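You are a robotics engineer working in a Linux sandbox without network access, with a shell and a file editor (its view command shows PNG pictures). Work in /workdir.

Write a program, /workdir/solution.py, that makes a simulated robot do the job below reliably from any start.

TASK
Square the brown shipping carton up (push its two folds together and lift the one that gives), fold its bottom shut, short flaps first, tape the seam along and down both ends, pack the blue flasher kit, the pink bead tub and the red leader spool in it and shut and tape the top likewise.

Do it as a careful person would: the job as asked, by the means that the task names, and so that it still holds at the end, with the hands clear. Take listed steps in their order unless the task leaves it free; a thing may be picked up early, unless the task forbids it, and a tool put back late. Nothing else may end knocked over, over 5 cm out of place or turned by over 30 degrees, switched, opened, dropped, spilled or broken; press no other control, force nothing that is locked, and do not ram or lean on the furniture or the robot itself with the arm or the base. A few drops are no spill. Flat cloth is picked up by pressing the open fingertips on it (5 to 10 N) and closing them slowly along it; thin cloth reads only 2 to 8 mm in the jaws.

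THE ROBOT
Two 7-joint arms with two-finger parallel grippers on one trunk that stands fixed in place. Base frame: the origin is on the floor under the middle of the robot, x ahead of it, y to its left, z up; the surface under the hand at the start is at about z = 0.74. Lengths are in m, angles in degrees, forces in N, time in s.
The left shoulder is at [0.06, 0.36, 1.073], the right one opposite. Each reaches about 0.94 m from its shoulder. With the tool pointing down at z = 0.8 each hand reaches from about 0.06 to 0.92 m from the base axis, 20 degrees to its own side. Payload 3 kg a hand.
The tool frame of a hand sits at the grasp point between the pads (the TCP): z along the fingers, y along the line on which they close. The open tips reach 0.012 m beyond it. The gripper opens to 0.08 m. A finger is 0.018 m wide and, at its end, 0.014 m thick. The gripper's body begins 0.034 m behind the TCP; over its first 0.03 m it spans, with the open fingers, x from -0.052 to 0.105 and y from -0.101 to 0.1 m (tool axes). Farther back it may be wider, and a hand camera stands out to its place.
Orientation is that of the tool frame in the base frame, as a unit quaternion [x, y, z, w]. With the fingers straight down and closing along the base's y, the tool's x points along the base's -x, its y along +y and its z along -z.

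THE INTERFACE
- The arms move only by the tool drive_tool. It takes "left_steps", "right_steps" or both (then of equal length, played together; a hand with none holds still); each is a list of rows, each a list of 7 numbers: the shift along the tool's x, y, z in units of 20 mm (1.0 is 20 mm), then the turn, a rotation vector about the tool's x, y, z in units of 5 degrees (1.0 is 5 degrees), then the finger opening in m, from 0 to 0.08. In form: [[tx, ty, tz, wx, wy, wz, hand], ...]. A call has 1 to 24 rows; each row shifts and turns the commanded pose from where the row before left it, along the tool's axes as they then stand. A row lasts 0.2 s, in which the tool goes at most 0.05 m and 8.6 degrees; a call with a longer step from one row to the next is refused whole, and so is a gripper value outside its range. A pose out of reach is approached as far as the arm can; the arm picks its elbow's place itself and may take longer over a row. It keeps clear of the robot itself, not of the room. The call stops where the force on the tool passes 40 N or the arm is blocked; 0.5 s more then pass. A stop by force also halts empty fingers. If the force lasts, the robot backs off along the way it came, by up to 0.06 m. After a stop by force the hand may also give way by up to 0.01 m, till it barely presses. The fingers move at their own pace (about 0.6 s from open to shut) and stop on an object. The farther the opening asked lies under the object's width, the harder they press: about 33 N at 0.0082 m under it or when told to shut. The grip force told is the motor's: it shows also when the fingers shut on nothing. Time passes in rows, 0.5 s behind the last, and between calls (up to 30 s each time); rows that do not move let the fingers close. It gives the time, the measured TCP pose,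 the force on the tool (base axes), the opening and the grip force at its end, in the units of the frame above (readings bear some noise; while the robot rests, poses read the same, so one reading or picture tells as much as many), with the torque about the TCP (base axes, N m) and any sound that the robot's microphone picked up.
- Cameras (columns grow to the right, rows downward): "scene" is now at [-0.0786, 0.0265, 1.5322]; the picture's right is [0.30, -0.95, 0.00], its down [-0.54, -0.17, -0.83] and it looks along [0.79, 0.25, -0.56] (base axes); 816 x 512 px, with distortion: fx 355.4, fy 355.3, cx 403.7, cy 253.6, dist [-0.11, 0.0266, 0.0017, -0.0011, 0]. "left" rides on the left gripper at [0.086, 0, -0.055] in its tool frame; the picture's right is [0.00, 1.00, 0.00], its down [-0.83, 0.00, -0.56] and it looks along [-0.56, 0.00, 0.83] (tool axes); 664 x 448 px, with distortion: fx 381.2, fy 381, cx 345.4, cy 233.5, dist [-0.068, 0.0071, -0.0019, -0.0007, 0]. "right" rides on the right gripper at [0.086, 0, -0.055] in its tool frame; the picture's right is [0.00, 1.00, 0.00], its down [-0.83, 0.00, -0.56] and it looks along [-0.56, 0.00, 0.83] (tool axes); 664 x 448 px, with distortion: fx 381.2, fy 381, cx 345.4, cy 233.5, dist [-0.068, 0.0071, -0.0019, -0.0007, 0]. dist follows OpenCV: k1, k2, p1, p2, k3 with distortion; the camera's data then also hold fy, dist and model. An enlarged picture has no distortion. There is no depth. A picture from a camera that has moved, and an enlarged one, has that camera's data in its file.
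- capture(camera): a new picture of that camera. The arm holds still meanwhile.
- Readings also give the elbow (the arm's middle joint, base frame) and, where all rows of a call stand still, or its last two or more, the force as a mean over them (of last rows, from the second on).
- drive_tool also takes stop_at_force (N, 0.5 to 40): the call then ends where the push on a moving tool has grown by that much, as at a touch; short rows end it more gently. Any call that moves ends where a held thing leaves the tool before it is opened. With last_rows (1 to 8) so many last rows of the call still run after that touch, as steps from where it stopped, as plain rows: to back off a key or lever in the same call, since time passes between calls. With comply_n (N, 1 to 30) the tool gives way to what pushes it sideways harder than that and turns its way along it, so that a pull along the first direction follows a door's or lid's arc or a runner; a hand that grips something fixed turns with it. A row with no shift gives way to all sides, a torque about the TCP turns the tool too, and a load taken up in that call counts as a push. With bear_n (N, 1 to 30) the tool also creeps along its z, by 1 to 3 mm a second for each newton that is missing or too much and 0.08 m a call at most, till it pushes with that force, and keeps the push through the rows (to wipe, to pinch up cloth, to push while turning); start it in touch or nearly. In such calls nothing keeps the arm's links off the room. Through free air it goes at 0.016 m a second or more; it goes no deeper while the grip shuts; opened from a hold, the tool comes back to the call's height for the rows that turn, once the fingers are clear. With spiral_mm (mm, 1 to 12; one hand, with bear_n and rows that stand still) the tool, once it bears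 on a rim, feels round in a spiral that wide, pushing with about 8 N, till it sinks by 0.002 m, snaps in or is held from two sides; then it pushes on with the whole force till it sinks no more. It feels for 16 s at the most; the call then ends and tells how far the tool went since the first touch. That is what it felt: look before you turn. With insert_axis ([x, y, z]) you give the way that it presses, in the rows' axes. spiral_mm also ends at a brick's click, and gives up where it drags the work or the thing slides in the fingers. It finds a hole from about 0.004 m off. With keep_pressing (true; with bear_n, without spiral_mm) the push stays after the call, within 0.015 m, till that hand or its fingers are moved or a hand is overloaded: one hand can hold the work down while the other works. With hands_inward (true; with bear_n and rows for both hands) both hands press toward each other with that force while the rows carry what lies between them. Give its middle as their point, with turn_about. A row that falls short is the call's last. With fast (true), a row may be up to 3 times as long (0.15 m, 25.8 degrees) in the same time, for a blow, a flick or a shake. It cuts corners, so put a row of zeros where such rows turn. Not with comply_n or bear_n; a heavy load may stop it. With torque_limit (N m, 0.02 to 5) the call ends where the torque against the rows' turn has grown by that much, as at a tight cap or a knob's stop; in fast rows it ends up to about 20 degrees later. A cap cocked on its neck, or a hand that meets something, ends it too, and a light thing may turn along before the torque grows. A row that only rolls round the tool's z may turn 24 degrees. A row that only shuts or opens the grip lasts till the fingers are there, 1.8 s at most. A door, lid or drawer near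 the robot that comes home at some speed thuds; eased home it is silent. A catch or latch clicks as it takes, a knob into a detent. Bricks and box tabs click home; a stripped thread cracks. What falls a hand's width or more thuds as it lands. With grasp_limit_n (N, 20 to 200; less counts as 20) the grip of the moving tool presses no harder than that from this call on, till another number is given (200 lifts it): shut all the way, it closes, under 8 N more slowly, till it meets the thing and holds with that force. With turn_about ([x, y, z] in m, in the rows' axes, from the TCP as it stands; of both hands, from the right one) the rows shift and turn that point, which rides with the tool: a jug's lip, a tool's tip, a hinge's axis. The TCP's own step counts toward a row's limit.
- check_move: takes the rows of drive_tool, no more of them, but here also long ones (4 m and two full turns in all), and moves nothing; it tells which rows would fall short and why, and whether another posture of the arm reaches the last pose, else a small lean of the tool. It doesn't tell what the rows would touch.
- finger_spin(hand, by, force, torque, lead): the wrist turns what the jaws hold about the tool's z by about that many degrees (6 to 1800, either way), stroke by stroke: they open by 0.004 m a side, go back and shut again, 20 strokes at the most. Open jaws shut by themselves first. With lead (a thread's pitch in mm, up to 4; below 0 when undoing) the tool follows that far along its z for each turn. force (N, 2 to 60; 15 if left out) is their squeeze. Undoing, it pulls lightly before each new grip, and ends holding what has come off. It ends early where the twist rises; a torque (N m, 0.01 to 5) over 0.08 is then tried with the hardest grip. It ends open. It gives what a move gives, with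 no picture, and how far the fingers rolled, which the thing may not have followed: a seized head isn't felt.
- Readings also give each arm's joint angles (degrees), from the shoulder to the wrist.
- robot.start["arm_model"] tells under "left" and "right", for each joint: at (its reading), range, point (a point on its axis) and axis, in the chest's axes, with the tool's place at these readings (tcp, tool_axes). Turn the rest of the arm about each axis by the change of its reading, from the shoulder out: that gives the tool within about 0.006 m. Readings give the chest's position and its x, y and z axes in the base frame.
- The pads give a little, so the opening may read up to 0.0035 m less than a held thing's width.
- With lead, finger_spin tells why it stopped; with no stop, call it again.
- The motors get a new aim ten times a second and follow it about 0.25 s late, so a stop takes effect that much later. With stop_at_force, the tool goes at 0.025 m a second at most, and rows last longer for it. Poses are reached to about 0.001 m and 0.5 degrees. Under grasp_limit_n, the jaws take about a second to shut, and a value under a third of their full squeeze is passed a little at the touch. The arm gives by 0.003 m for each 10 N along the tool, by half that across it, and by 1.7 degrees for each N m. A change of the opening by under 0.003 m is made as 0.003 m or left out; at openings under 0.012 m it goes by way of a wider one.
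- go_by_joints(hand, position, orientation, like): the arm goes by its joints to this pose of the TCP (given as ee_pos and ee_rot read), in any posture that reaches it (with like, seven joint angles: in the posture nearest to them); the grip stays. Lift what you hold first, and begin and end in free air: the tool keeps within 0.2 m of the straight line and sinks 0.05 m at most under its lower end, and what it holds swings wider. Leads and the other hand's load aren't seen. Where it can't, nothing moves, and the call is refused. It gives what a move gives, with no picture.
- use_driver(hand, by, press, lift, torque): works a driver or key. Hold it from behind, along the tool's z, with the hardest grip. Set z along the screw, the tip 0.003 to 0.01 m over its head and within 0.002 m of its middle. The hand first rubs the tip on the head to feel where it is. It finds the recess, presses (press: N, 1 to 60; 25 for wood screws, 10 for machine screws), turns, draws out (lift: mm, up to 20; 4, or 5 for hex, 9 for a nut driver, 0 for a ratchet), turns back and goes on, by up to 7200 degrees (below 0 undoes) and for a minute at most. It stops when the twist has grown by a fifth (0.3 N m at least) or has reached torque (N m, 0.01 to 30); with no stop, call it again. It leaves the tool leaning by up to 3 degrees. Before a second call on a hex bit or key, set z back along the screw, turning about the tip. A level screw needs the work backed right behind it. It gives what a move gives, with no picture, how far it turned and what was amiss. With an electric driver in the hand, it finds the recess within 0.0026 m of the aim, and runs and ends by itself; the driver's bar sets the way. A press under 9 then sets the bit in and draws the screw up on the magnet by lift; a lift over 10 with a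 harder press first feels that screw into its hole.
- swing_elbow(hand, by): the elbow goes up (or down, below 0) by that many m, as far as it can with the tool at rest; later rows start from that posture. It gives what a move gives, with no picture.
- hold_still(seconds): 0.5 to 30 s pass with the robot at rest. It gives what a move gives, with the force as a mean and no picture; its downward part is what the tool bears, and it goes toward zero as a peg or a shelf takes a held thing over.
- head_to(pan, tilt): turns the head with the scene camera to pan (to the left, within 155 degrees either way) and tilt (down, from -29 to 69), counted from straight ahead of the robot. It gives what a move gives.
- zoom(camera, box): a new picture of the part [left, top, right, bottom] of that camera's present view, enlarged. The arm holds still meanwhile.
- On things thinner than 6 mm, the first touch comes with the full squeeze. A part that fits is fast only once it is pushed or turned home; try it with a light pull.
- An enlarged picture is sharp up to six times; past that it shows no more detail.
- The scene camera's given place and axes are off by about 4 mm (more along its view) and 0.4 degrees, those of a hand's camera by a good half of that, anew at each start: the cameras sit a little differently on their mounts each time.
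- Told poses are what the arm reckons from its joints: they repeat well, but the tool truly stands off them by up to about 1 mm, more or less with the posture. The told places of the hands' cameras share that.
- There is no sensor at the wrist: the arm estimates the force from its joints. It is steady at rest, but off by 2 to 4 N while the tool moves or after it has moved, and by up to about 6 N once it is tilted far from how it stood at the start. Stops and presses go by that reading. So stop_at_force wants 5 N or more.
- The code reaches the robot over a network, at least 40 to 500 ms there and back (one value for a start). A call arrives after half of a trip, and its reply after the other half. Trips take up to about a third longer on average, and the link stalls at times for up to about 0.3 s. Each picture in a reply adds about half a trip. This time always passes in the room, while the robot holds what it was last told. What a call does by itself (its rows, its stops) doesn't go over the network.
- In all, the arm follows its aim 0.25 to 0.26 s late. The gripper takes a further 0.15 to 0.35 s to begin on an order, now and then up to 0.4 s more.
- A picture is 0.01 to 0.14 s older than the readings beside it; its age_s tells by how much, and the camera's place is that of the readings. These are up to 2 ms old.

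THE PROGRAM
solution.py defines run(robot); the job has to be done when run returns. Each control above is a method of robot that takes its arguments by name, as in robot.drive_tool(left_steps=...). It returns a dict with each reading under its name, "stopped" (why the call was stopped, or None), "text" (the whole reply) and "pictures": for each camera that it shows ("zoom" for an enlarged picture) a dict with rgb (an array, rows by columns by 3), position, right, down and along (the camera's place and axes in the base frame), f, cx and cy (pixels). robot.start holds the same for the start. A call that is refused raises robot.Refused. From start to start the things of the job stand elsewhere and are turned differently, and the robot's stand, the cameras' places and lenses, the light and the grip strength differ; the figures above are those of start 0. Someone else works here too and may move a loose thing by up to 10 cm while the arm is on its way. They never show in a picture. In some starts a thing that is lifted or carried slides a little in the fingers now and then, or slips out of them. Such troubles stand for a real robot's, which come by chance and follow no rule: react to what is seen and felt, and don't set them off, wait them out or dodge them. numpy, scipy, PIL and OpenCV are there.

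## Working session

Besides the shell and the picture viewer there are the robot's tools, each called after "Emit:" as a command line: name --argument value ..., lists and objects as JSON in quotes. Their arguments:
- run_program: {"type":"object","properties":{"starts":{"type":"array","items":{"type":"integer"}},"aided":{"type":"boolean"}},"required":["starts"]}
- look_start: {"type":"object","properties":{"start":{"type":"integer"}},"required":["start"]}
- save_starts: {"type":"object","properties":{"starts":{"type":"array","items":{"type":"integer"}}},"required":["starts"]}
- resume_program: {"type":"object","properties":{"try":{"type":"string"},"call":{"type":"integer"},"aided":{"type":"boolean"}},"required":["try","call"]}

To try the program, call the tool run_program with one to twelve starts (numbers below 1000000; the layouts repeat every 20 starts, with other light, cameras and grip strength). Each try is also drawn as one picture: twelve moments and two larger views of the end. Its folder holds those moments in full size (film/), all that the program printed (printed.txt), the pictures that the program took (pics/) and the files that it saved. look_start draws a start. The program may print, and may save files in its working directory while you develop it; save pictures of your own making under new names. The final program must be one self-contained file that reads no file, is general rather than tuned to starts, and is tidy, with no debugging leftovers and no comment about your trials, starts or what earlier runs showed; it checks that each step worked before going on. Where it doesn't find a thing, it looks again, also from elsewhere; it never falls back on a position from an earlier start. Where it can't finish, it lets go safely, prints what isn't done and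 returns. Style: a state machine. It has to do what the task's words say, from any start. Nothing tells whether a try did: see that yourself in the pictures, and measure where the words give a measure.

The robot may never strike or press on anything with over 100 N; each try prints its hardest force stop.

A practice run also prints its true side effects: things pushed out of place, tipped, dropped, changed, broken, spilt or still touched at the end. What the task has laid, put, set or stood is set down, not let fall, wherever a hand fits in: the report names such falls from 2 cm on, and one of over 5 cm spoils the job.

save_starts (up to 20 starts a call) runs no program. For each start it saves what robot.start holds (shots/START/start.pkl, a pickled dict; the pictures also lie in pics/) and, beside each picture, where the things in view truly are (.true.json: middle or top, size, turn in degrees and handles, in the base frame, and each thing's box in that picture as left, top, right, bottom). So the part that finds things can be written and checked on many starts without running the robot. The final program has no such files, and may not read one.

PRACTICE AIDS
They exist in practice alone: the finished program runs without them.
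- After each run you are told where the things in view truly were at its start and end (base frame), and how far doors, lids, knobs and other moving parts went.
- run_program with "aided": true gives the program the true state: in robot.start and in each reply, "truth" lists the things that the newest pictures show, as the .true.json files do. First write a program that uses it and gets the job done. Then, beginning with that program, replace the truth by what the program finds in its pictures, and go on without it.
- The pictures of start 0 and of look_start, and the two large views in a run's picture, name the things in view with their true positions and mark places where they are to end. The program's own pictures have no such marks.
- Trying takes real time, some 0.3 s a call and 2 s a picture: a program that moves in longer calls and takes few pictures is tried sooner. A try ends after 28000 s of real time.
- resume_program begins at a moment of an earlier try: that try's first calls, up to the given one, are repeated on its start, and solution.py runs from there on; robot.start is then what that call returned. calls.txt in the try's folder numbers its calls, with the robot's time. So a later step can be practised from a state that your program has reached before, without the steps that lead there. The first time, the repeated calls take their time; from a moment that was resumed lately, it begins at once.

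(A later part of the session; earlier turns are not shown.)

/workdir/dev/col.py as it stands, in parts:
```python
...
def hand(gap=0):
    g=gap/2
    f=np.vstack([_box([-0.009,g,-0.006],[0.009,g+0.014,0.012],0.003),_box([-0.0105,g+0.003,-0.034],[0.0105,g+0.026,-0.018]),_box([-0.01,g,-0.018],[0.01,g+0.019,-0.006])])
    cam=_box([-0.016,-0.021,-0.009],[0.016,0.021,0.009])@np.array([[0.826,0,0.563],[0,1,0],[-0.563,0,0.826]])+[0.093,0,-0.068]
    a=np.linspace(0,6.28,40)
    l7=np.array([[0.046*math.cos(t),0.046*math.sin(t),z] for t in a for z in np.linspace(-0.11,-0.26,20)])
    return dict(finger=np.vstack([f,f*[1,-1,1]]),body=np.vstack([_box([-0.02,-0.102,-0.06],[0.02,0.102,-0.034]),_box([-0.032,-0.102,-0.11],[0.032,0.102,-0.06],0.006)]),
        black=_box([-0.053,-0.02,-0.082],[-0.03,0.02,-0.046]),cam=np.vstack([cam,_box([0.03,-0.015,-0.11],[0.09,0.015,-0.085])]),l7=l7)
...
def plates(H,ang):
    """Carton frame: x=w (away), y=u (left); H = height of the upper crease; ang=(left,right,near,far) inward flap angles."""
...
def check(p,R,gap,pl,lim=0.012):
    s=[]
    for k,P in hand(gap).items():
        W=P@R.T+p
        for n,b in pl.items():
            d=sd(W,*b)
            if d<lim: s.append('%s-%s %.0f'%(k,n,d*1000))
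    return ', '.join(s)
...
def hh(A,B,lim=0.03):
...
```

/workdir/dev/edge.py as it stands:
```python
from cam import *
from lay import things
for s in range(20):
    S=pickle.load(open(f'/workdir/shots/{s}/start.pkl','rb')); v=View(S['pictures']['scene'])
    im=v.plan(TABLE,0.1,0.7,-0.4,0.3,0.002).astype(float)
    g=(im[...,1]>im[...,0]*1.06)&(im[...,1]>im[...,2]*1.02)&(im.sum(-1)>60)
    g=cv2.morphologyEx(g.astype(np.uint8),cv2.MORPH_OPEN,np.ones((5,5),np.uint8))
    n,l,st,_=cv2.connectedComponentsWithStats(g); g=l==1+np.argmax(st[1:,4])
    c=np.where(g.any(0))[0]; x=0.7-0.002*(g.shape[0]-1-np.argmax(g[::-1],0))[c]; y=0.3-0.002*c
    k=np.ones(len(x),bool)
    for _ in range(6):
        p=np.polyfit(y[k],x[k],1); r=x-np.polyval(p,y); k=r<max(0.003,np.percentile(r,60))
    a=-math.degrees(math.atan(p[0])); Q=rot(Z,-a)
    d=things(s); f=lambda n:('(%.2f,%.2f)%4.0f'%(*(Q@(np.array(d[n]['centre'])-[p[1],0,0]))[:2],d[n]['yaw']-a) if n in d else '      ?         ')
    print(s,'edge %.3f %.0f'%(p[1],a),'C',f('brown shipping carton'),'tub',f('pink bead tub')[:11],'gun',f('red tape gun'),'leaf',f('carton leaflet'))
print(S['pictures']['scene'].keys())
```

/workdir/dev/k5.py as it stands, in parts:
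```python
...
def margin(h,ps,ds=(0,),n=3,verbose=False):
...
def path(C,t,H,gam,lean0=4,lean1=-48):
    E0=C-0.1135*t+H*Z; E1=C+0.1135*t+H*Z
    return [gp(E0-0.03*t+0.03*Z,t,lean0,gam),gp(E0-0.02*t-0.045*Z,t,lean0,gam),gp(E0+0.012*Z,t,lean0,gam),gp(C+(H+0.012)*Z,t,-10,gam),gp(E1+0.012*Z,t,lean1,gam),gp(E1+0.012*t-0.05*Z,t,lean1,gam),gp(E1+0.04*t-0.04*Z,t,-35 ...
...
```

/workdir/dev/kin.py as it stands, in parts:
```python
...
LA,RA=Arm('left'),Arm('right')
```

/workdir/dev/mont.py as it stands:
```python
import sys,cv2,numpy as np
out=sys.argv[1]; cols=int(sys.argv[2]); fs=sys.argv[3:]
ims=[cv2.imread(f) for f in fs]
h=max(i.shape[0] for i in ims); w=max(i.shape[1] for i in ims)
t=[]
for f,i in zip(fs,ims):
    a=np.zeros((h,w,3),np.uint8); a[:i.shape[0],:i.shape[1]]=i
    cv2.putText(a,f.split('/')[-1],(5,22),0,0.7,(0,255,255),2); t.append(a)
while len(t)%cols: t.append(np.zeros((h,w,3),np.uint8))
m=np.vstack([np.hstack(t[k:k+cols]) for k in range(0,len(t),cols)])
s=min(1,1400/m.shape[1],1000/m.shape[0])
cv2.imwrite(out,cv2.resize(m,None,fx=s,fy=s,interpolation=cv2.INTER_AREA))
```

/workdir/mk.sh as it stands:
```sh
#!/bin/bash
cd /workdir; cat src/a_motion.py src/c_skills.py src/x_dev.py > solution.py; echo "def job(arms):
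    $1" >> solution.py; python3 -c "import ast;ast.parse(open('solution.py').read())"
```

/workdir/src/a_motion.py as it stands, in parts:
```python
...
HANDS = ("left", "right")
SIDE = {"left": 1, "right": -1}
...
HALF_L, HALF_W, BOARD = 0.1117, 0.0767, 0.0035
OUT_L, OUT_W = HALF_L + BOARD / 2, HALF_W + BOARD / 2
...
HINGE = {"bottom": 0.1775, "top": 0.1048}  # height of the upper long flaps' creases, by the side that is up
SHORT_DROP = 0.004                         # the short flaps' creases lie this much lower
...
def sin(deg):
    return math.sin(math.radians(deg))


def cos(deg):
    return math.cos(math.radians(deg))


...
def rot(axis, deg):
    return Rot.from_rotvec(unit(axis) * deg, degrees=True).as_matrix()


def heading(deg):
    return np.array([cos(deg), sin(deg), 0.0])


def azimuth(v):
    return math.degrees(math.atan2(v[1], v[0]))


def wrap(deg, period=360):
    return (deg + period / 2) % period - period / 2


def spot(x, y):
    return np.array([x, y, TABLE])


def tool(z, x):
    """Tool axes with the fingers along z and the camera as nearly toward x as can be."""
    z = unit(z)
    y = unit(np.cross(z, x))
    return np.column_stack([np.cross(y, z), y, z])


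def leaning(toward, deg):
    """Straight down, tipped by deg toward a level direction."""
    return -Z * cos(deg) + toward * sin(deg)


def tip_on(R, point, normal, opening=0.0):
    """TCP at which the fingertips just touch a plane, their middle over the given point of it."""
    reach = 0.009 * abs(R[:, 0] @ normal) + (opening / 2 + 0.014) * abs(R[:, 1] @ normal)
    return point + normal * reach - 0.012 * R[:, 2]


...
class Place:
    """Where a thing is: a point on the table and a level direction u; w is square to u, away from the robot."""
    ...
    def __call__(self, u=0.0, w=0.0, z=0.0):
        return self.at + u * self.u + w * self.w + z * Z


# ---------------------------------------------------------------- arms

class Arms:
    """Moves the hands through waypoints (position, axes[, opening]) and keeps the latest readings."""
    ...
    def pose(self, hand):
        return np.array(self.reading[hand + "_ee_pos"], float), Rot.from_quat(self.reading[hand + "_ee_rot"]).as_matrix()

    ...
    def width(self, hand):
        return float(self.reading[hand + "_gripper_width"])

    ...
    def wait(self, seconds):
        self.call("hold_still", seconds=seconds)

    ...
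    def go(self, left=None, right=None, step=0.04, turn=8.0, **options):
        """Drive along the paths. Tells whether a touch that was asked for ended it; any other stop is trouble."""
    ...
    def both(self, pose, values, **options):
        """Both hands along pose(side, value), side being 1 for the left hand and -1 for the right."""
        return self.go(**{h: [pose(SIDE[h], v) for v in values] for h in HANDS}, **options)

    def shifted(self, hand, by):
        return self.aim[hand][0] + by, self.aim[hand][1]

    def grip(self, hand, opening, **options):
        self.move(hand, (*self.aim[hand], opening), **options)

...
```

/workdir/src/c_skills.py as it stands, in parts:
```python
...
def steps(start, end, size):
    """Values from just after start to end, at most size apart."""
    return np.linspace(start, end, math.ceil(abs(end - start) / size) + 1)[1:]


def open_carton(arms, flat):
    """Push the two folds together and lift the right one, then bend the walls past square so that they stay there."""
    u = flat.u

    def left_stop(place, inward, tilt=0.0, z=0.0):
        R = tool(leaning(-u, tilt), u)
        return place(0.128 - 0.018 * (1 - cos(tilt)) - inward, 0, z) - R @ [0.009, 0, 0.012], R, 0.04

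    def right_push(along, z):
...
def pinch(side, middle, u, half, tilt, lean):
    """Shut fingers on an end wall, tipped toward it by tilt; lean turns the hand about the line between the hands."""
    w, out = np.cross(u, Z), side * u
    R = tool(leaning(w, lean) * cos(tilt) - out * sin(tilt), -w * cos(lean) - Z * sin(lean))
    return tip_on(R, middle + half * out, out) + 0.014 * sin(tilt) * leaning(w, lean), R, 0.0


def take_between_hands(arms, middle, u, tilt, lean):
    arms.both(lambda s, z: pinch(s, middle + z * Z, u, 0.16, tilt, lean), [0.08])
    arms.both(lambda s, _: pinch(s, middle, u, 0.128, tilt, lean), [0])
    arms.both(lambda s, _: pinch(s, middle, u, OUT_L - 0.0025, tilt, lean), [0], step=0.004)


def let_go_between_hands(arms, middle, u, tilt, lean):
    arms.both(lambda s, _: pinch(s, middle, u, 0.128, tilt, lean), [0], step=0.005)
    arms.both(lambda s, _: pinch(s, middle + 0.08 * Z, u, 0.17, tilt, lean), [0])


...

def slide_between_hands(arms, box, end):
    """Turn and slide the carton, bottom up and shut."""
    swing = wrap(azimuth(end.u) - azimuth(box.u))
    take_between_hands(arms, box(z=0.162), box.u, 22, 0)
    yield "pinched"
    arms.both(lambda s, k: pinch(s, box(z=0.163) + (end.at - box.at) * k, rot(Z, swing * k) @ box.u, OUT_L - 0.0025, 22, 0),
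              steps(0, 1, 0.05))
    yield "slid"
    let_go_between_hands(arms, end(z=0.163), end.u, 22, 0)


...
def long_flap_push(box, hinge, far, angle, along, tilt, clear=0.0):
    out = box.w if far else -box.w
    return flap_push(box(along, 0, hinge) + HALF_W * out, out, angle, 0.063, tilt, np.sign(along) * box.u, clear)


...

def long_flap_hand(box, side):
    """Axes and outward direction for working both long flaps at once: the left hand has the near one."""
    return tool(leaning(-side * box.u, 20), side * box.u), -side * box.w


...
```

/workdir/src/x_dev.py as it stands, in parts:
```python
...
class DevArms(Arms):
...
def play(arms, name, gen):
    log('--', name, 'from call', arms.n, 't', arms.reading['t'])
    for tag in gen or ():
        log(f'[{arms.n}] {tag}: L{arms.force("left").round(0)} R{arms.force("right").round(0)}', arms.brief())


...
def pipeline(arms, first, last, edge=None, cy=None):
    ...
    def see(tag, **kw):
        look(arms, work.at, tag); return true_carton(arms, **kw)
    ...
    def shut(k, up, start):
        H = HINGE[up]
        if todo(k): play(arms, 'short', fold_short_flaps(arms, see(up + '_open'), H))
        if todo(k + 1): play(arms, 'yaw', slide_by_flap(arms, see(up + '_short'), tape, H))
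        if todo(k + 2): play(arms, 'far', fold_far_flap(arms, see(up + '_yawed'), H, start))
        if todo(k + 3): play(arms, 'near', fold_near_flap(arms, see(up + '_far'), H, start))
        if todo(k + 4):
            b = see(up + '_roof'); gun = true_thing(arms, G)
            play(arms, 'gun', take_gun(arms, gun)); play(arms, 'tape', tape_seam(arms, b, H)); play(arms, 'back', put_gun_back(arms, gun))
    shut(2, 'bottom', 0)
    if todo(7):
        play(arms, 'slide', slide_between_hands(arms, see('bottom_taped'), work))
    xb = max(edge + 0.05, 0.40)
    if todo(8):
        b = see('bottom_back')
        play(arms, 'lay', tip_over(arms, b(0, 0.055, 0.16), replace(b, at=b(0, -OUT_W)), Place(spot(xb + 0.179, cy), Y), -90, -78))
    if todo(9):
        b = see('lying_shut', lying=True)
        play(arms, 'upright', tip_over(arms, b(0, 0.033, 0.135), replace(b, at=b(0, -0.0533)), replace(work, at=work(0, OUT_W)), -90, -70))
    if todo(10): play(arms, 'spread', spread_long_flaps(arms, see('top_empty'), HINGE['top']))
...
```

```bash
cd /workdir; cat > dev/c5.py <<'E'
import sys; sys.path.insert(0,'/workdir/dev')
from k5 import margin
from col import *
from multiprocessing import Pool
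exec(open('/workdir/src/a_motion.py').read()); exec(open('/workdir/src/c_skills.py').read())
def hold(box,H,a,t,back=0,o=0.004):
    e=Z*cos(a)-box.w*sin(a); R=tool(box.u*sin(t)-e*cos(t),e)
    return box(-0.1,HALF_W,H)+0.055*e-back*R[:,2],R,o
def holder(box,H,z,w=0.003):
    R = tool(leaning(box.w, 20), box.w)
    return box(0, w, H + z) - R @ [-0.009, 0, 0.012], R, 0.08
def f(a):
    t,x,cy=a; b=Place(spot(x,cy),Y)
    return min(margin('right',[hold(b,H,0,t,0.08)]+[hold(b,H,k,t) for k in (-20,0,30,65)]+[hold(b,H,60,t,0.06)],ds=(0,-30,30),n=2) for H in (0.1775,0.1048))
if __name__=='__main__':
  box=Place(np.zeros(3),Y); H=0.1048
  for t in (60,70,80,90):
    for a in (0,44,65):
        print(t,a,check(*hold(box,H,a,t),plates(H-0.001,(90,90,0,a)),0.012),'| table %.0f'%(1000*min((P@hold(box,H,a,t)[1].T+hold(box,H,a,t)[0])[:,2].min() for P in hand().values())),'|',hh(hold(box,H,a,t),holder(box,H,-0.0075)) if a<50 else [hh(hold(box,H,a,t),long_flap_push(box,H,False,b,0.001,20)) for b in (0,45,90)])
  with Pool(2) as P:
    for t in (60,70,80,90):
        print(t,P.map(f,[(t,x,cy) for x in (0.42,0.45,0.515) for cy in (-0.16,-0.03)]))
E
time python3 dev/c5.py | cut -c1-200
```

```text
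60 0 finger-fF 0 | table 137 | body/body 17
60 44 finger-fF 0, body-wR 6, body-fR 8 | table 73 | finger/finger 24, finger/body 7, body/body 17, cam/body 3
60 65 finger-wR 6, finger-fR 4, finger-fF 0, body-wR 6, body-fR 8, cam-fN -2 | table 35 | ['', '', '']
70 0 finger-fF 0 | table 126 | body/body 23
70 44 finger-fF 0, body-wR 12 | table 67 | finger/finger 24, finger/body 10, body/body 23, cam/body 13
70 65 finger-wR 5, finger-fR 3, finger-fF 0, body-wR 12, cam-fN 7 | table 32 | ['', '', '']
80 0 finger-fF 0 | table 116 | body/body 28
80 44 finger-fF 0 | table 58 | finger/finger 24, finger/body 10, body/body 28
80 65 finger-wR 5, finger-fR 3, finger-fF 0 | table 27 | ['', '', '']
90 0 finger-fF 0 | table 107 | 
90 44 finger-fF 0 | table 50 | finger/finger 25, finger/body 12
90 65 finger-wR 4, finger-fR 2, finger-fF 0 | table 22 | ['', '', '']
60 [np.float64(9.329435715011243), np.float64(7.751943219066902), np.float64(14.172435413064619), np.float64(12.578290290975161), np.float64(24.91645023735734), np.float64(23.489433630365795)]
70 [np.float64(16.568179812452996), np.float64(12.402776254028765), np.float64(21.404050278569827), np.float64(17.42446020849914), np.float64(32.200570723353394), np.float64(28.931080407638774)]
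80 [np.float64(22.957109842226032), np.float64(19.270868082545803), np.float64(27.848149297049133), np.float64(24.344940467533092), np.float64(38.88137633633028), np.float64(35.642616213794014)]
90 [np.float64(29.746005988609966), np.float64(26.818730262707305), np.float64(34.67828322415133), np.float64(31.932995157385136), np.float64(45.901773800932915), np.float64(43.473601576109274)]
real	0m5.654s
user	0m9.438s
sys	0m0.155s
```

```bash
cd /workdir; python3 - <<'E'
s=open('src/c_skills.py').read()
a=s.index('def slide_between_hands'); b=s.index('def long_flap_hand')
new='''def slide_between_hands(arms, box, end, hinge):
    """Turn and slide the carton with its upper flaps folded in."""
    swing, z = wrap(azimuth(end.u) - azimuth(box.u)), hinge - 0.018
    take_between_hands(arms, box(z=z), box.u, 28, 0)
    yield "pinched"
    arms.both(lambda s, k: pinch(s, box(z=z + 0.001) + (end.at - box.at) * k, rot(Z, swing * k) @ box.u, OUT_L - 0.0025, 28, 0),
              steps(0, 1, 0.05))
    yield "slid"
    let_go_between_hands(arms, end(z=z + 0.001), end.u, 28, 0)


def flap_push(R, crease, out, angle, radius, clear=0.0):
    """Shut fingers on the outside of a flap that stands at angle (inward from upright) on its crease."""
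    normal = out * cos(angle) + Z * sin(angle)
    point = crease + radius * (Z * cos(angle) - out * sin(angle)) + (BOARD / 2 + clear) * normal
    return tip_on(R, point, normal), R, 0.0


def fold_short_flaps(arms, box, hinge):
    """Fold both short flaps in together, and well past level, so that they spring back less."""
    def push(side, angle, clear=0.0):
        R = tool(leaning(-side * box.u, np.interp(angle, [60, 90, 115], [45, 55, 45])), -box.w)
        return flap_push(R, box(side * HALF_L, -0.006 * side, hinge - SHORT_DROP), side * box.u, angle,
                         np.interp(angle, [60, 90, 115], [0.06, 0.042, 0.034]), clear)

    arms.both(lambda s, _: (push(s, 0, 0.03)[0] + 0.07 * Z, *push(s, 0)[1:]), [0])
    yield "hover"
    arms.both(lambda s, _: push(s, 0, 0.012), [0])
    arms.both(push, [0, *steps(0, 60, 4)])
    yield "s60"
    arms.both(push, steps(60, 118, 4))
    yield "s118"
    arms.wait(5)
    arms.both(lambda s, a: push(s, a, 0.003), steps(118, 50, 6))
    arms.go(arms.shifted("left", 0.09 * Z + 0.05 * box.u), arms.shifted("right", 0.09 * Z - 0.05 * box.u))


def fold_long_flaps(arms, box, hinge):
    """The right hand turns the far long flap in by its end, which also keeps the carton in place.

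    The left hand holds the short flaps down until they are under that flap, and then folds the near one.
    """
    def by_end(angle, opening=0.0, back=0.0):
        up = Z * cos(angle) - box.w * sin(angle)
        R = tool(box.u * sin(80) - up * cos(80), up)
        return box(-0.1, HALF_W, hinge) + 0.055 * up - back * R[:, 2], R, opening

    def on_short_flaps(z, w=0.003):
        R = tool(leaning(box.w, 20), box.w)
        return box(0, w, hinge + z) - R @ [-0.009, 0, 0.012], R, 0.08

    def near(angle, clear=0.0):
        return flap_push(tool(leaning(box.w, 20), box.u), box(0, -HALF_W, hinge), -box.w, angle, 0.063, clear)

    def far(angle, clear=0.0):
        return flap_push(tool(leaning(box.u, 55), box.u), box(-0.09, HALF_W, hinge), box.w, angle, 0.06, clear)

    arms.go([on_short_flaps(0.2), on_short_flaps(0.11)], [raised(by_end(0, 0.06, 0.08), 0.08), by_end(0, 0.06, 0.05)])
    yield "hover"
    arms.go(right=by_end(0, 0.06), step=0.015)
    arms.grip("right", 0.0, grasp_limit_n=25)
    arms.wait(0.7)
    yield "gripped %.4f" % arms.width("right")
    arms.go(left=on_short_flaps(0.04))
    arms.go(left=on_short_flaps(-0.0075), step=0.006)
    yield "held"
    arms.go(right=[by_end(a) for a in steps(0, 42, 4)])
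    yield "a42"
    arms.go(left=on_short_flaps(0.008), step=0.005)
    arms.go(left=[on_short_flaps(0.033, -0.002), on_short_flaps(0.12, -0.05)])
    arms.go(right=[by_end(a) for a in steps(42, 60, 4)])
    yield "a60"
    arms.go(left=[raised(near(-15, 0.012), 0.06), near(-15, 0.012)])
    arms.go(left=[near(a) for a in steps(-15, 45, 4)])
    yield "b45"
    arms.go(left=[*(near(a) for a in steps(45, 90, 4)), near(90, -0.004)])
    yield "b90"
    arms.go(right=[by_end(a) for a in steps(60, 42, 6)])
    arms.grip("right", 0.025)
    arms.go(right=by_end(42, 0.025, 0.04), step=0.015)
    yield "released"
    arms.go(right=[raised(by_end(42, 0.0, 0.04), 0.05), raised(far(30, 0.005), 0.02), far(30, 0.005)])
    arms.go(right=[far(a) for a in steps(30, 90, 5)])
    yield "a90"
    arms.wait(5)
    angles = steps(90, 36, 6)
    arms.go([near(a, 0.003) for a in angles], [far(a, 0.003) for a in angles])
    arms.go(arms.shifted("left", 0.1 * Z - 0.03 * box.w), arms.shifted("right", 0.1 * Z - 0.05 * box.u))


'''
s=s[:a]+new+s[b:]
s=s.replace('''def open_carton''','''def raised(pose, by):
    return (pose[0] + by * Z, *pose[1:])


def open_carton''',1)
open('src/c_skills.py','w').write(s)
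s=open('src/x_dev.py').read()
a=s.index("        if todo(k + 1)"); b=s.index("        if todo(k + 4)")
s=s[:a]+'''        if todo(k + 1): play(arms, 'long', fold_long_flaps(arms, see(up + '_short'), H))
        if todo(k + 2): play(arms, 'slide', slide_between_hands(arms, see(up + '_long'), tape, H))
'''+s[b:]
s=s.replace("see('bottom_taped'), work))","see('bottom_taped'), work, HINGE['bottom']))")
open('src/x_dev.py','w').write(s)
E
./mk.sh 'pipeline(arms,3,19,edge=0.395,cy=-0.134)'
```

```text
(no output)
```

Emit:
resume_program --try "048_start0" --call 47 --aided true

```text
start 0: the program ran to its end; ended at 213 s after 37 calls; force stops 0; side effects: none; picture: runs/049_start0/film.png
truly, at the start (base frame, m): brown shipping carton middle [0.587, -0.047, 0.742], turned -85.0 degrees; blue flasher kit middle [0.748, 0.19, 0.755], turned 27.0 degrees; brown shipping carton inside top [0.543, -0.051, 0.818], turned -85.0 degrees; pink bead tub middle [0.622, 0.13, 0.757], turned -90.0 degrees; red leader spool middle [0.499, 0.186, 0.756], turned -101.0 degrees; brown shipping carton back wall middle [0.6, -0.196, 0.751], turned to 178.0 degrees (shut 90.0, open 0.0); brown shipping carton back bottom flap middle [0.512, -0.204, 0.751], turned to 0.0 degrees (shut 90.0, open 0.0); brown shipping carton back top flap middle [0.689, -0.189, 0.751], turned to 0.0 degrees (shut 90.0, open 0.0); brown shipping carton front bottom flap middle [0.499, -0.055, 0.742], turned to 0.0 degrees (shut 90.0, open 0.0); brown shipping carton left wall middle [0.584, -0.012, 0.748], turned to 2.0 degrees (shut 90.0, open 0.0); brown shipping carton left bottom flap middle [0.5, -0.019, 0.748], turned to 0.0 degrees (shut 90.0, open 0.0); brown shipping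 carton front top flap middle [0.676, -0.039, 0.742], turned to 0.0 degrees (shut 90.0, open 0.0); brown shipping carton left top flap middle [0.669, -0.005, 0.748], turned to 0.0 degrees (shut 90.0, open 0.0); red tape gun middle [0.625, -0.404, 0.769], turned 8.0 degrees; carton leaflet middle [0.955, -0.16, 0.873], turned -99.0 degrees
truly, at the end (base frame, m): brown shipping carton middle [0.499, -0.056, 0.866], turned -152.0 degrees; blue flasher kit middle [0.748, 0.19, 0.755], turned 27.0 degrees; brown shipping carton inside top [0.534, -0.124, 0.911], turned -152.0 degrees; pink bead tub middle [0.622, 0.13, 0.757], turned -90.0 degrees; red leader spool middle [0.499, 0.186, 0.756], turned -101.0 degrees; brown shipping carton left bottom flap middle [0.6, -0.09, 0.915], turned to 86.9 degrees (shut 90.0, open 0.0); brown shipping carton left wall middle [0.634, -0.072, 0.866], turned to 90.0 degrees (shut 90.0, open 0.0); brown shipping carton right bottom flap middle [0.469, -0.158, 0.915], turned to 87.1 degrees (shut 90.0, open 0.0); brown shipping carton right wall middle [0.436, -0.176, 0.866], turned to 90.0 degrees (shut 90.0, open 0.0); brown shipping carton back bottom flap middle [0.557, -0.167, 0.943], turned to 47.7 degrees (shut 90.0, open 0.0); brown shipping carton front bottom flap middle [0.512, -0.082, 0.941], turned to 50.8 degrees (shut 90.0, open 0.0); brown shipping carton left top flap middle [0.634, -0.072, 0.782], turned to 0.0 degrees (shut 90.0, open 0.0); brown shipping carton back wall middle [0.57, -0.192, 0.866], turned to 90.0 degrees (shut 90.0, open 0.0); brown shipping carton right top flap middle [0.436, -0.176, 0.782], turned to -0.0 degrees (shut 90.0, open 0.0); brown shipping carton back top flap middle [0.57, -0.191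, 0.778], turned to 1.4 degrees (shut 90.0, open 0.0); brown shipping carton front top flap middle [0.499, -0.056, 0.778], turned to 0.2 degrees (shut 90.0, open 0.0)
truly, parts that move: brown shipping carton back wall turns from 90 (shut) to 0 (open) degrees: 178 at the start, 45.4 to 178 on the way, 90 at the end; brown shipping carton back bottom flap turns from 90 (shut) to 0 (open) degrees: 0 at the start, 0 to 88.1 on the way, 47.7 at the end; brown shipping carton back top flap turns from 90 (shut) to 0 (open) degrees: 0 at the start, -0.1 to 1.9 on the way, 1.4 at the end; brown shipping carton front bottom flap turns from 90 (shut) to 0 (open) degrees: 0 at the start, 0 to 90 on the way, 50.8 at the end; brown shipping carton left wall turns from 90 (shut) to 0 (open) degrees: 2 at the start, 2 to 134.6 on the way, 90 at the end; brown shipping carton left bottom flap turns from 90 (shut) to 0 (open) degrees: 0 at the start, 0 to 115.4 on the way, 86.9 at the end; brown shipping carton front top flap turns from 90 (shut) to 0 (open) degrees: 0 at the start, -0.3 to 1.5 on the way, 0.2 at the end; brown shipping carton left top flap turns from 90 (shut) to 0 (open) degrees: 0 at the start, 0 to 0 on the way, 0 at the end
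TROUBLE a pose is out of reach 36 [21.3, 69.0, 18.4, 26.6, 6.2, 100.6, -31.4] [76.9, -26.9, -34.4, 156.0, 128.4, -27.4, -33.3] C[0.499, -0.056, 0.866] y-152 t90 bbf=48 fbf=51 lbf=87 lw=90 rbf=87
```

```bash
cd /workdir; cut -c1-400 runs/049_start0/log.txt; ls runs/049_start0/film;  python3 dev/mont.py /tmp/m.png 3 runs/049_start0/film/{02,03,04,05,08,11}*
```

```text
[4] look bottom_short C[0.44, -0.136, 0.866] y-90 t90 lbf=69 lw=90 rbf=68 [-3.8, -14.5, 22.7, 122.4, 16.0, 68.4, -77.7] [18.5, -19.0, -26.9, 125.0, 1.5, 73.4, -97.6]
-- long from call 4 t 126.7
[6] hover: L[ 1.  1. -1.] R[-0. -1.  2.] C[0.44, -0.136, 0.866] y-90 t90 lbf=69 lw=90 rbf=68
[9] gripped 0.0034: L[ 1.  1. -1.] R[ 1. -1.  1.] C[0.441, -0.136, 0.866] y-90 t90 lbf=69 lw=90 rbf=68
[11] held: L[1. 2. 2.] R[ 0. -0.  1.] C[0.441, -0.135, 0.866] y-90 t90 lbf=93 lw=90 rbf=93
[12] a42: L[-1.  2.  2.] R[ 1. -0.  3.] C[0.441, -0.135, 0.866] y-90 t90 bbf=41 lbf=94 lw=90 rbf=93
[15] a60: L[ 2.  2. -0.] R[ 1. -0.  4.] C[0.441, -0.135, 0.866] y-90 t90 bbf=59 lbf=88 lw=90 rbf=88
[17] b45: L[-5.  2.  1.] R[ 5. -2.  3.] C[0.449, -0.133, 0.867] y-94 t90 bbf=60 fbf=38 lbf=88 lw=91 rbf=87
[18] b90: L[-4.  2.  6.] R[ 4. -2.  3.] C[0.449, -0.132, 0.866] y-94 t90 bbf=60 fbf=89 lbf=90 lw=91 rbf=90
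[21] released: L[-2.  2.  5.] R[-1.  1.  1.] C[0.45, -0.132, 0.866] y-94 t90 bbf=34 fbf=90 lbf=90 lw=91 rbf=90
[23] a90: L[-1.  2.  4.] R[-0. -0.  4.] C[0.449, -0.129, 0.866] y-97 t90 bbf=88 fbf=90 lbf=90 lw=91 rbf=90
[30] look bottom_long C[0.45, -0.129, 0.866] y-97 t90 bbf=50 fbf=52 lbf=87 lw=90 rbf=88 [11.4, -13.2, 8.8, 122.4, 12.5, 67.5, -74.6] [26.0, -20.7, -33.4, 125.4, -1.4, 72.9, -95.3]
-- slide from call 30 t 194.6
[33] pinched: L[2. 6. 1.] R[-3. -6. -2.] C[0.449, -0.128, 0.866] y-97 t90 bbf=48 fbf=51 lbf=87 lw=90 rbf=87
[34] slid: L[6. 0. 1.] R[-5. -3. -1.] C[0.499, -0.056, 0.867] y-152 t90 bbf=48 fbf=51 lbf=87 lw=90 rbf=87
  stop 36 None ['left hand out of reach, approached as far as the arm can: row 3 (row 3: the arm is stretched; short by 0.03 m and 0.0 degrees)'] [ 1.5 -0.4 -0.2] [-1.3  0.6 -0.8] [ 0.688  -0.0436  0.9577] [ 0.3682 -0.2131  0.9834]
TROUBLE a pose is out of reach 36 [21.3, 69.0, 18.4, 26.6, 6.2, 100.6, -31.4] [76.9, -26.9, -34.4, 156.0, 128.4, -27.4, -33.3] C[0.499, -0.056, 0.866] y-152 t90 bbf=48 fbf=51 lbf=87 lw=90 rbf=87
00_0s.png
01_18s.png
02_32s.png
03_51s.png
04_65s.png
05_86s.png
06_98s.png
07_127s.png
08_143s.png
09_175s.png
10_200s.png
11_213s.png
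```

View /tmp/m.png

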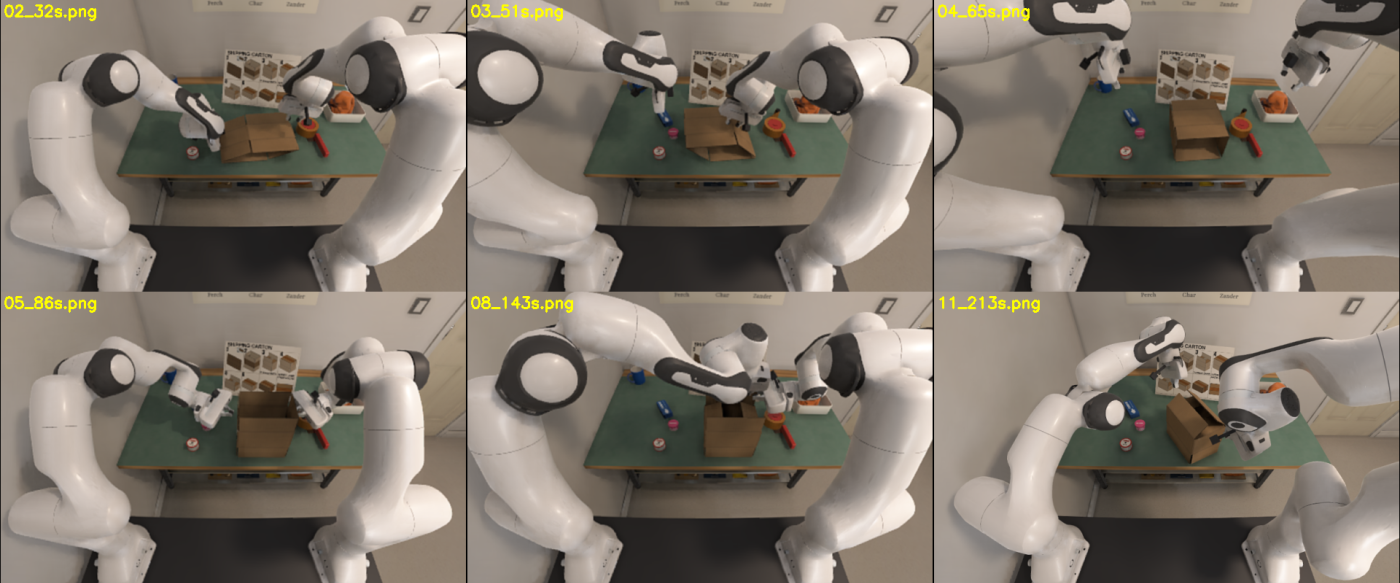

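```bash
cd /workdir; cat > dev/c6.py <<'E'
import sys; sys.path.insert(0,'/workdir/dev')
from k5 import margin
from col import *
from multiprocessing import Pool
exec(open('/workdir/src/a_motion.py').read()); exec(open('/workdir/src/c_skills.py').read())
def f(a):
    t,lean,edge,cy,h=a
    work = Place(spot(max(edge + 0.12, 0.45), cy), Y)
    tape = Place(spot(edge + 0.14, cy + 0.01), heading(np.interp(edge + 0.14, [0.385, 0.45, 0.535], [63, 48, 28])))
    s=SIDE[h]
    return int(min(margin(h,[pinch(s,b(0,-0.045,H-0.014+z),b.u,half,t,lean) for b,z,half in ((work,0,0.11),(tape,0,0.11),(tape,0,0.128),(tape,0.08,0.14))],n=3) for H in (0.1775,0.1048)))
if __name__=='__main__':
  box=Place(np.zeros(3),Y); H=0.1048
  with Pool(2) as P:
   for t in (5,12):
    for lean in (0,15,25):
        p=pinch(1,box(0,-0.045,H-0.014),Y,OUT_L,t,lean)
        print(t,lean,check(*p,plates(H-0.001,(88,88,46,46)),0.012),hh(p,pinch(-1,box(0,-0.045,H-0.014),Y,OUT_L,t,lean),0.06))
        for h in HANDS: print('   ',h,P.map(f,[(t,lean,e,cy,h) for e in (0.245,0.295,0.395) for cy in (-0.16,-0.03)]))
E
time python3 dev/c6.py | cut -c1-200
```

```text
5 0 finger-wL -0, finger-fL 3, finger-fN -2, body-fN -2, black-fN 9 body/body 60
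    left [35, 21, 39, 22, 48, 32]
    right [-1, 1, -1, 6, 8, 11]
5 15 finger-wL -0, finger-fL 2, finger-fN -2, body-fN -2, black-fN 6 body/body 60
    left [25, 11, 32, 15, 40, 24]
    right [-1, -1, -1, -1, 9, -1]
5 25 finger-wL -0, finger-fL 1, finger-wN 11, finger-fN -2, body-fN 4, black-fN 8 body/body 60
    left [19, 5, 24, 5, 30, 21]
    right [-1, -1, -1, -1, -1, -1]
12 0 finger-wL -0, finger-fL 4, finger-fN 1, body-fN -2 
    left [35, 20, 35, 20, 43, 30]
    right [-1, -1, -1, 2, 10, 5]
12 15 finger-wL -0, finger-fL 3, finger-fN 1, body-fN -1 
    left [26, 12, 28, 12, 36, 22]
    right [-1, 0, -1, 3, -1, -1]
12 25 finger-wL -0, finger-fL 1, finger-wN 12, finger-fN 1, body-fN 5 
    left [15, -1, 19, 8, 24, 14]
    right [-1, -1, -1, -1, -1, -1]
real	0m5.254s
user	0m9.149s
sys	0m0.176s
```

```bash
cd /workdir; cat > dev/c6.py <<'E'
import sys; sys.path.insert(0,'/workdir/dev')
from k5 import margin,RA,LA,seed
from col import *
from multiprocessing import Pool
exec(open('/workdir/src/a_motion.py').read()); exec(open('/workdir/src/c_skills.py').read())
print(RA.rng.T)
def f(a):
    t,lean,w,flip,edge,cy,h=a
    work = Place(spot(max(edge + 0.12, 0.45), cy), Y)
    tape = Place(spot(edge + 0.14, cy + 0.01), heading(np.interp(edge + 0.14, [0.385, 0.45, 0.535], [63, 48, 28])))
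    s=SIDE[h]
    F=lambda p:(p[0],p[1]@rot(Z,180) if flip else p[1],0)
    return int(min(margin(h,[F(pinch(s,b(0,w,H-0.014+z),b.u,half,t,lean)) for b,z,half in ((work,0,0.11),(tape,0,0.11),(tape,0,0.125),(tape,0.05,0.125))],n=3) for H in (0.1775,0.1048)))
if __name__=='__main__':
  with Pool(2) as P:
   for w in (0,0.045):
    for t,lean in ((15,0),(15,-15),(20,-25),(15,15)):
        for h,flip in (('left',0),('right',0),('right',1)): print(w,t,lean,h,flip,P.map(f,[(t,lean,w,flip,e,cy,h) for e in (0.245,0.295,0.395) for cy in (-0.16,-0.03)]))
E
time python3 dev/c6.py | cut -c1-200; python3 dev/edge.py | cut -c1-120 | head -20
```

```text
[[-164.  -99. -164.    6. -164.  -33. -209.]
 [ 164.   99.  164.  174.  164.  179.  119.]]
0 15 0 left 0 [41, 27, 41, 27, 29, 37]
0 15 0 right 0 [-1, 2, -1, 5, 5, 12]
0 15 0 right 1 [-1, -1, -1, 3, 7, 16]
0 15 -15 left 0 [50, 36, 50, 36, -1, 35]
0 15 -15 right 0 [0, 7, 3, 10, 10, 18]
0 15 -15 right 1 [-1, 6, 0, 9, 9, 18]
0 20 -25 left 0 [53, 41, 53, 41, -1, -1]
0 20 -25 right 0 [4, 8, 5, 10, 11, 18]
0 20 -25 right 1 [3, 8, 5, 10, 8, 13]
0 15 15 left 0 [31, 19, 31, 19, 36, 29]
0 15 15 right 0 [-1, 2, -1, 6, 8, -1]
0 15 15 right 1 [-1, -1, -1, 7, 0, 20]
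0.045 15 0 left 0 [48, 34, 48, 34, -1, 41]
0.045 15 0 right 0 [0, 5, 2, 7, 7, 15]
0.045 15 0 right 1 [-1, 5, -1, 8, 13, 17]
0.045 15 -15 left 0 [57, 44, 53, 44, -1, 8]
0.045 15 -15 right 0 [6, 11, 8, 12, 12, 18]
0.045 15 -15 right 1 [6, 12, 8, 14, 13, 15]
0.045 20 -25 left 0 [61, 49, 39, 49, -1, -1]
0.045 20 -25 right 0 [11, 13, 11, 14, 13, 18]
0.045 20 -25 right 1 [11, 10, 10, 9, 11, 12]
0.045 15 15 left 0 [34, 26, 34, 26, 35, 36]
0.045 15 15 right 0 [-1, 2, -1, 5, 7, -1]
0.045 15 15 right 1 [-1, 1, 0, 2, 8, 18]
0 edge 0.390 -0 C (0.20,-0.05) -85 tub (0.23,0.13) gun (0.24,-0.40)   8 leaf (0.57,-0.16) -99
1 edge 0.294 0 C       ?          tub (0.22,0.19) gun (0.25,-0.39)  10 leaf (0.57,-0.10)-100
2 edge 0.346 0 C (0.21,0.00)-111 tub (0.22,0.24) gun (0.22,-0.35)   7 leaf (0.54,0.04) -83
3 edge 0.396 -0 C (0.19,0.00) -96 tub (0.23,0.22) gun (0.20,-0.38)   5 leaf       ?         
4 edge 0.342 0 C (0.22,-0.05) -78 tub (0.23,0.16) gun (0.23,-0.41)  23 leaf (0.54,-0.06) -87
5 edge 0.343 0 C (0.18,0.00) -93 tub (0.24,0.21) gun (0.23,-0.36)   4 leaf (0.52,-0.16) -85
6 edge 0.340 0 C (0.23,-0.05) -83 tub (0.25,0.12) gun (0.23,-0.40)  11 leaf (0.55,-0.03)-102
7 edge 0.392 0 C (0.18,0.05) -97 tub (0.24,0.28) gun (0.23,-0.32)  11 leaf (0.58,-0.01) -79
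8 edge 0.248 0 C (0.17,0.05) -95 tub (0.21,0.24) gun (0.24,-0.34)   6 leaf (0.56,0.09)-100
9 edge 0.248 -0 C (0.19,-0.00) -94 tub (0.21,0.21) gun (0.23,-0.34)  13 leaf (0.57,-0.10)-105
10 edge 0.348 0 C (0.15,0.08) -86 tub (0.21,0.29) gun (0.18,-0.32)   7 leaf (0.53,-0.09) -74
11 edge 0.245 0 C (0.22,0.03) -97 tub (0.24,0.23) gun (0.22,-0.34)   3 leaf (0.54,-0.14) -79
12 edge 0.290 -0 C (0.20,-0.05) -77 tub (0.21,0.20) gun (0.26,-0.40)   7 leaf (0.54,-0.12) -91
13 edge 0.247 0 C (0.17,-0.01) -90 tub (0.23,0.21) gun (0.21,-0.39)  10 leaf (0.55,-0.08) -90
14 edge 0.299 -0 C (0.16,-0.05) -97 tub (0.20,0.14) gun (0.22,-0.42)  16 leaf (0.52,-0.16) -90
15 edge 0.296 -0 C       ?          tub (0.26,0.20) gun (0.19,-0.43)   6 leaf       ?         
16 edge 0.300 0 C (0.15,0.05) -76 tub (0.21,0.25) gun (0.21,-0.30)  20 leaf (0.57,0.01) -74
17 edge 0.249 -0 C (0.15,0.06) -85 tub (0.25,0.28) gun (0.24,-0.30)  18 leaf (0.58,-0.01) -74
18 edge 0.392 0 C (0.18,-0.06) -93 tub (0.22,0.14) gun (0.19,-0.41)   2 leaf       ?         
19 edge 0.242 -0 C (0.18,0.05) -81 tub (0.22,0.27) gun       ?          leaf (0.53,0.05) -86
real	0m8.877s
user	0m16.677s
sys	0m0.106s
```

```bash
cd /workdir; python3 - <<'E'
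s=open('src/c_skills.py').read()
a=s.index('def take_between_hands'); b=s.index('def flap_push')
new='''def carry(arms, hold, shares, apart):
    """Take the carton by its end walls and move it: hold(side, share of the way, half gap) tells the hands' poses."""
    tight = OUT_L - 0.0025
    arms.both(lambda s, _: raised(hold(s, 0, apart), 0.07), [0])
    yield "hover"
    arms.both(lambda s, _: hold(s, 0, 0.128), [0])
    arms.both(lambda s, _: hold(s, 0, tight), [0], step=0.004)
    yield "pinched"
    arms.both(lambda s, k: raised(hold(s, k, tight), min(0.002, 0.03 * k)), shares)
    yield "moved"
    arms.both(lambda s, _: hold(s, 1, tight), [0], step=0.002)
    arms.both(lambda s, _: hold(s, 1, 0.128), [0], step=0.005)
    arms.both(lambda s, _: raised(hold(s, 1, apart), 0.07), [0])


def tip_over(arms, grip, edge, end, turn, lean):
    """Tip the carton by a quarter turn over one of its lower edges, which glides to end meanwhile."""
    def hold(side, share, half):
        place = edge.toward(end, share)
        Q = rot(Z, azimuth(place.u) - azimuth(edge.u)) @ rot(edge.u, turn * share)
        return pinch(side, place.at + Q @ (grip - edge.at), place.u, half, 65, lean - turn * share)

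    yield from carry(arms, hold, steps(0, 1, 0.03), 0.16)


def slide(arms, box, end, hinge):
    """Turn and slide the carton with its upper flaps folded in."""
    def hold(side, share, half):
        place = box.toward(end, share)
        return pinch(side, place(0, 0.035, hinge - 0.016), place.u, half, 18, 14 if side > 0 else -20)

    yield from carry(arms, hold, steps(0, 1, 0.05), 0.132)


'''
s=s[:a]+new+s[b:]
s=s.replace("box(0, -HALF_W, hinge), -box.w, angle, 0.063","box(-0.02, -HALF_W, hinge), -box.w, angle, 0.063")
open('src/c_skills.py','w').write(s)
s=open('src/a_motion.py').read()
s=s.replace('''        return self.at + u * self.u + w * self.w + z * Z
''','''        return self.at + u * self.u + w * self.w + z * Z

    def toward(self, end, share):
        """That share of the way to another place."""
        return Place(self.at + (end.at - self.at) * share, rot(Z, wrap(azimuth(end.u) - azimuth(self.u)) * share) @ self.u)
''')
open('src/a_motion.py','w').write(s)
s=open('src/x_dev.py').read()
s=s.replace("slide_between_hands","slide").replace("tape = Place(spot(edge + 0.14, cy + 0.01), heading(np.interp(edge + 0.14,","tx = max(edge + 0.14, 0.40); tape = Place(spot(tx, cy + 0.01), heading(np.interp(tx,")
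open('src/x_dev.py','w').write(s)
E
./mk.sh 'pipeline(arms,3,19,edge=0.395,cy=-0.134)'
```

```text
(no output)
```

Emit:
resume_program --try "048_start0" --call 47 --aided true

```text
start 0: the program ran to its end; ended at 304 s after 71 calls; force stops 0; side effects: none; picture: runs/050_start0/film.png
truly, at the start (base frame, m): brown shipping carton middle [0.587, -0.047, 0.742], turned -85.0 degrees; blue flasher kit middle [0.748, 0.19, 0.755], turned 27.0 degrees; brown shipping carton inside top [0.543, -0.051, 0.818], turned -85.0 degrees; pink bead tub middle [0.622, 0.13, 0.757], turned -90.0 degrees; red leader spool middle [0.499, 0.186, 0.756], turned -101.0 degrees; brown shipping carton back wall middle [0.6, -0.196, 0.751], turned to 178.0 degrees (shut 90.0, open 0.0); brown shipping carton back bottom flap middle [0.512, -0.204, 0.751], turned to 0.0 degrees (shut 90.0, open 0.0); brown shipping carton back top flap middle [0.689, -0.189, 0.751], turned to 0.0 degrees (shut 90.0, open 0.0); brown shipping carton front bottom flap middle [0.499, -0.055, 0.742], turned to 0.0 degrees (shut 90.0, open 0.0); brown shipping carton left wall middle [0.584, -0.012, 0.748], turned to 2.0 degrees (shut 90.0, open 0.0); brown shipping carton left bottom flap middle [0.5, -0.019, 0.748], turned to 0.0 degrees (shut 90.0, open 0.0); brown shipping carton front top flap middle [0.676, -0.039, 0.742], turned to 0.0 degrees (shut 90.0, open 0.0); brown shipping carton left top flap middle [0.669, -0.005, 0.748], turned to 0.0 degrees (shut 90.0, open 0.0); red tape gun middle [0.625, -0.404, 0.769], turned 8.0 degrees; carton leaflet middle [0.955, -0.16, 0.873], turned -99.0 degrees
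truly, at the end (base frame, m): brown shipping carton middle [0.513, -0.058, 0.866], turned -157.0 degrees; blue flasher kit middle [0.748, 0.19, 0.755], turned 27.0 degrees; brown shipping carton inside top [0.542, -0.129, 0.911], turned -157.0 degrees; pink bead tub middle [0.622, 0.13, 0.757], turned -90.0 degrees; red leader spool middle [0.499, 0.186, 0.756], turned -101.0 degrees; brown shipping carton front bottom flap middle [0.527, -0.093, 0.917], turned to 90.3 degrees (shut 90.0, open 0.0); brown shipping carton left bottom flap middle [0.61, -0.101, 0.913], turned to 90.0 degrees (shut 90.0, open 0.0); brown shipping carton back wall middle [0.571, -0.2, 0.866], turned to 90.2 degrees (shut 90.0, open 0.0); brown shipping carton right bottom flap middle [0.474, -0.157, 0.913], turned to 90.0 degrees (shut 90.0, open 0.0); brown shipping carton back bottom flap middle [0.557, -0.165, 0.917], turned to 90.3 degrees (shut 90.0, open 0.0); red tape gun middle [0.624, -0.405, 0.769], turned 7.0 degrees; brown shipping carton left wall middle [0.645, -0.086, 0.866], turned to 89.8 degrees (shut 90.0, open 0.0); brown shipping carton right wall middle [0.439, -0.172, 0.866], turned to 89.8 degrees (shut 90.0, open 0.0); brown shipping carton back top flap middle [0.571, -0.199, 0.778], turned to 1.4 degrees (shut 90.0, open 0.0); brown shipping carton front top flap middle [0.513, -0.058, 0.778], turned to 0.8 degrees (shut 90.0, open 0.0); brown shipping carton right top flap middle [0.439, -0.172, 0.782], turned to -0.0 degrees (shut 90.0, open 0.0)
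truly, parts that move: brown shipping carton back wall turns from 90 (shut) to 0 (open) degrees: 178 at the start, 89.7 to 178 on the way, 90.2 at the end; brown shipping carton back bottom flap turns from 90 (shut) to 0 (open) degrees: 0 at the start, 0 to 90.3 on the way, 90.3 at the end; brown shipping carton back top flap turns from 90 (shut) to 0 (open) degrees: 0 at the start, 0 to 2.6 on the way, 1.4 at the end; brown shipping carton front bottom flap turns from 90 (shut) to 0 (open) degrees: 0 at the start, 0 to 90.3 on the way, 90.3 at the end; brown shipping carton left wall turns from 90 (shut) to 0 (open) degrees: 2 at the start, 2 to 90.3 on the way, 89.8 at the end; brown shipping carton left bottom flap turns from 90 (shut) to 0 (open) degrees: 0 at the start, 0 to 93.6 on the way, 90 at the end; brown shipping carton front top flap turns from 90 (shut) to 0 (open) degrees: 0 at the start, -0.1 to 1.3 on the way, 0.8 at the end; brown shipping carton left top flap turns from 90 (shut) to 0 (open) degrees: 0 at the start, 0 to 0 on the way, 0 at the end
TROUBLE stopped in row 7 (left hand): the arm was blocked (forearm on something outside); the commanded pose is now the measured one 70 [-68.0, 27.4, 107.2, 124.5, -20.3, 49.3, -30.2] [-23.2, -6.2, 13.9, 131.4, 8.1, 55.5, -62.7] C[0.513, -0.058, 0.866] y-157 t90 bbf=90 fbf=90 lbf=90 lw=90 rbf=90
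```

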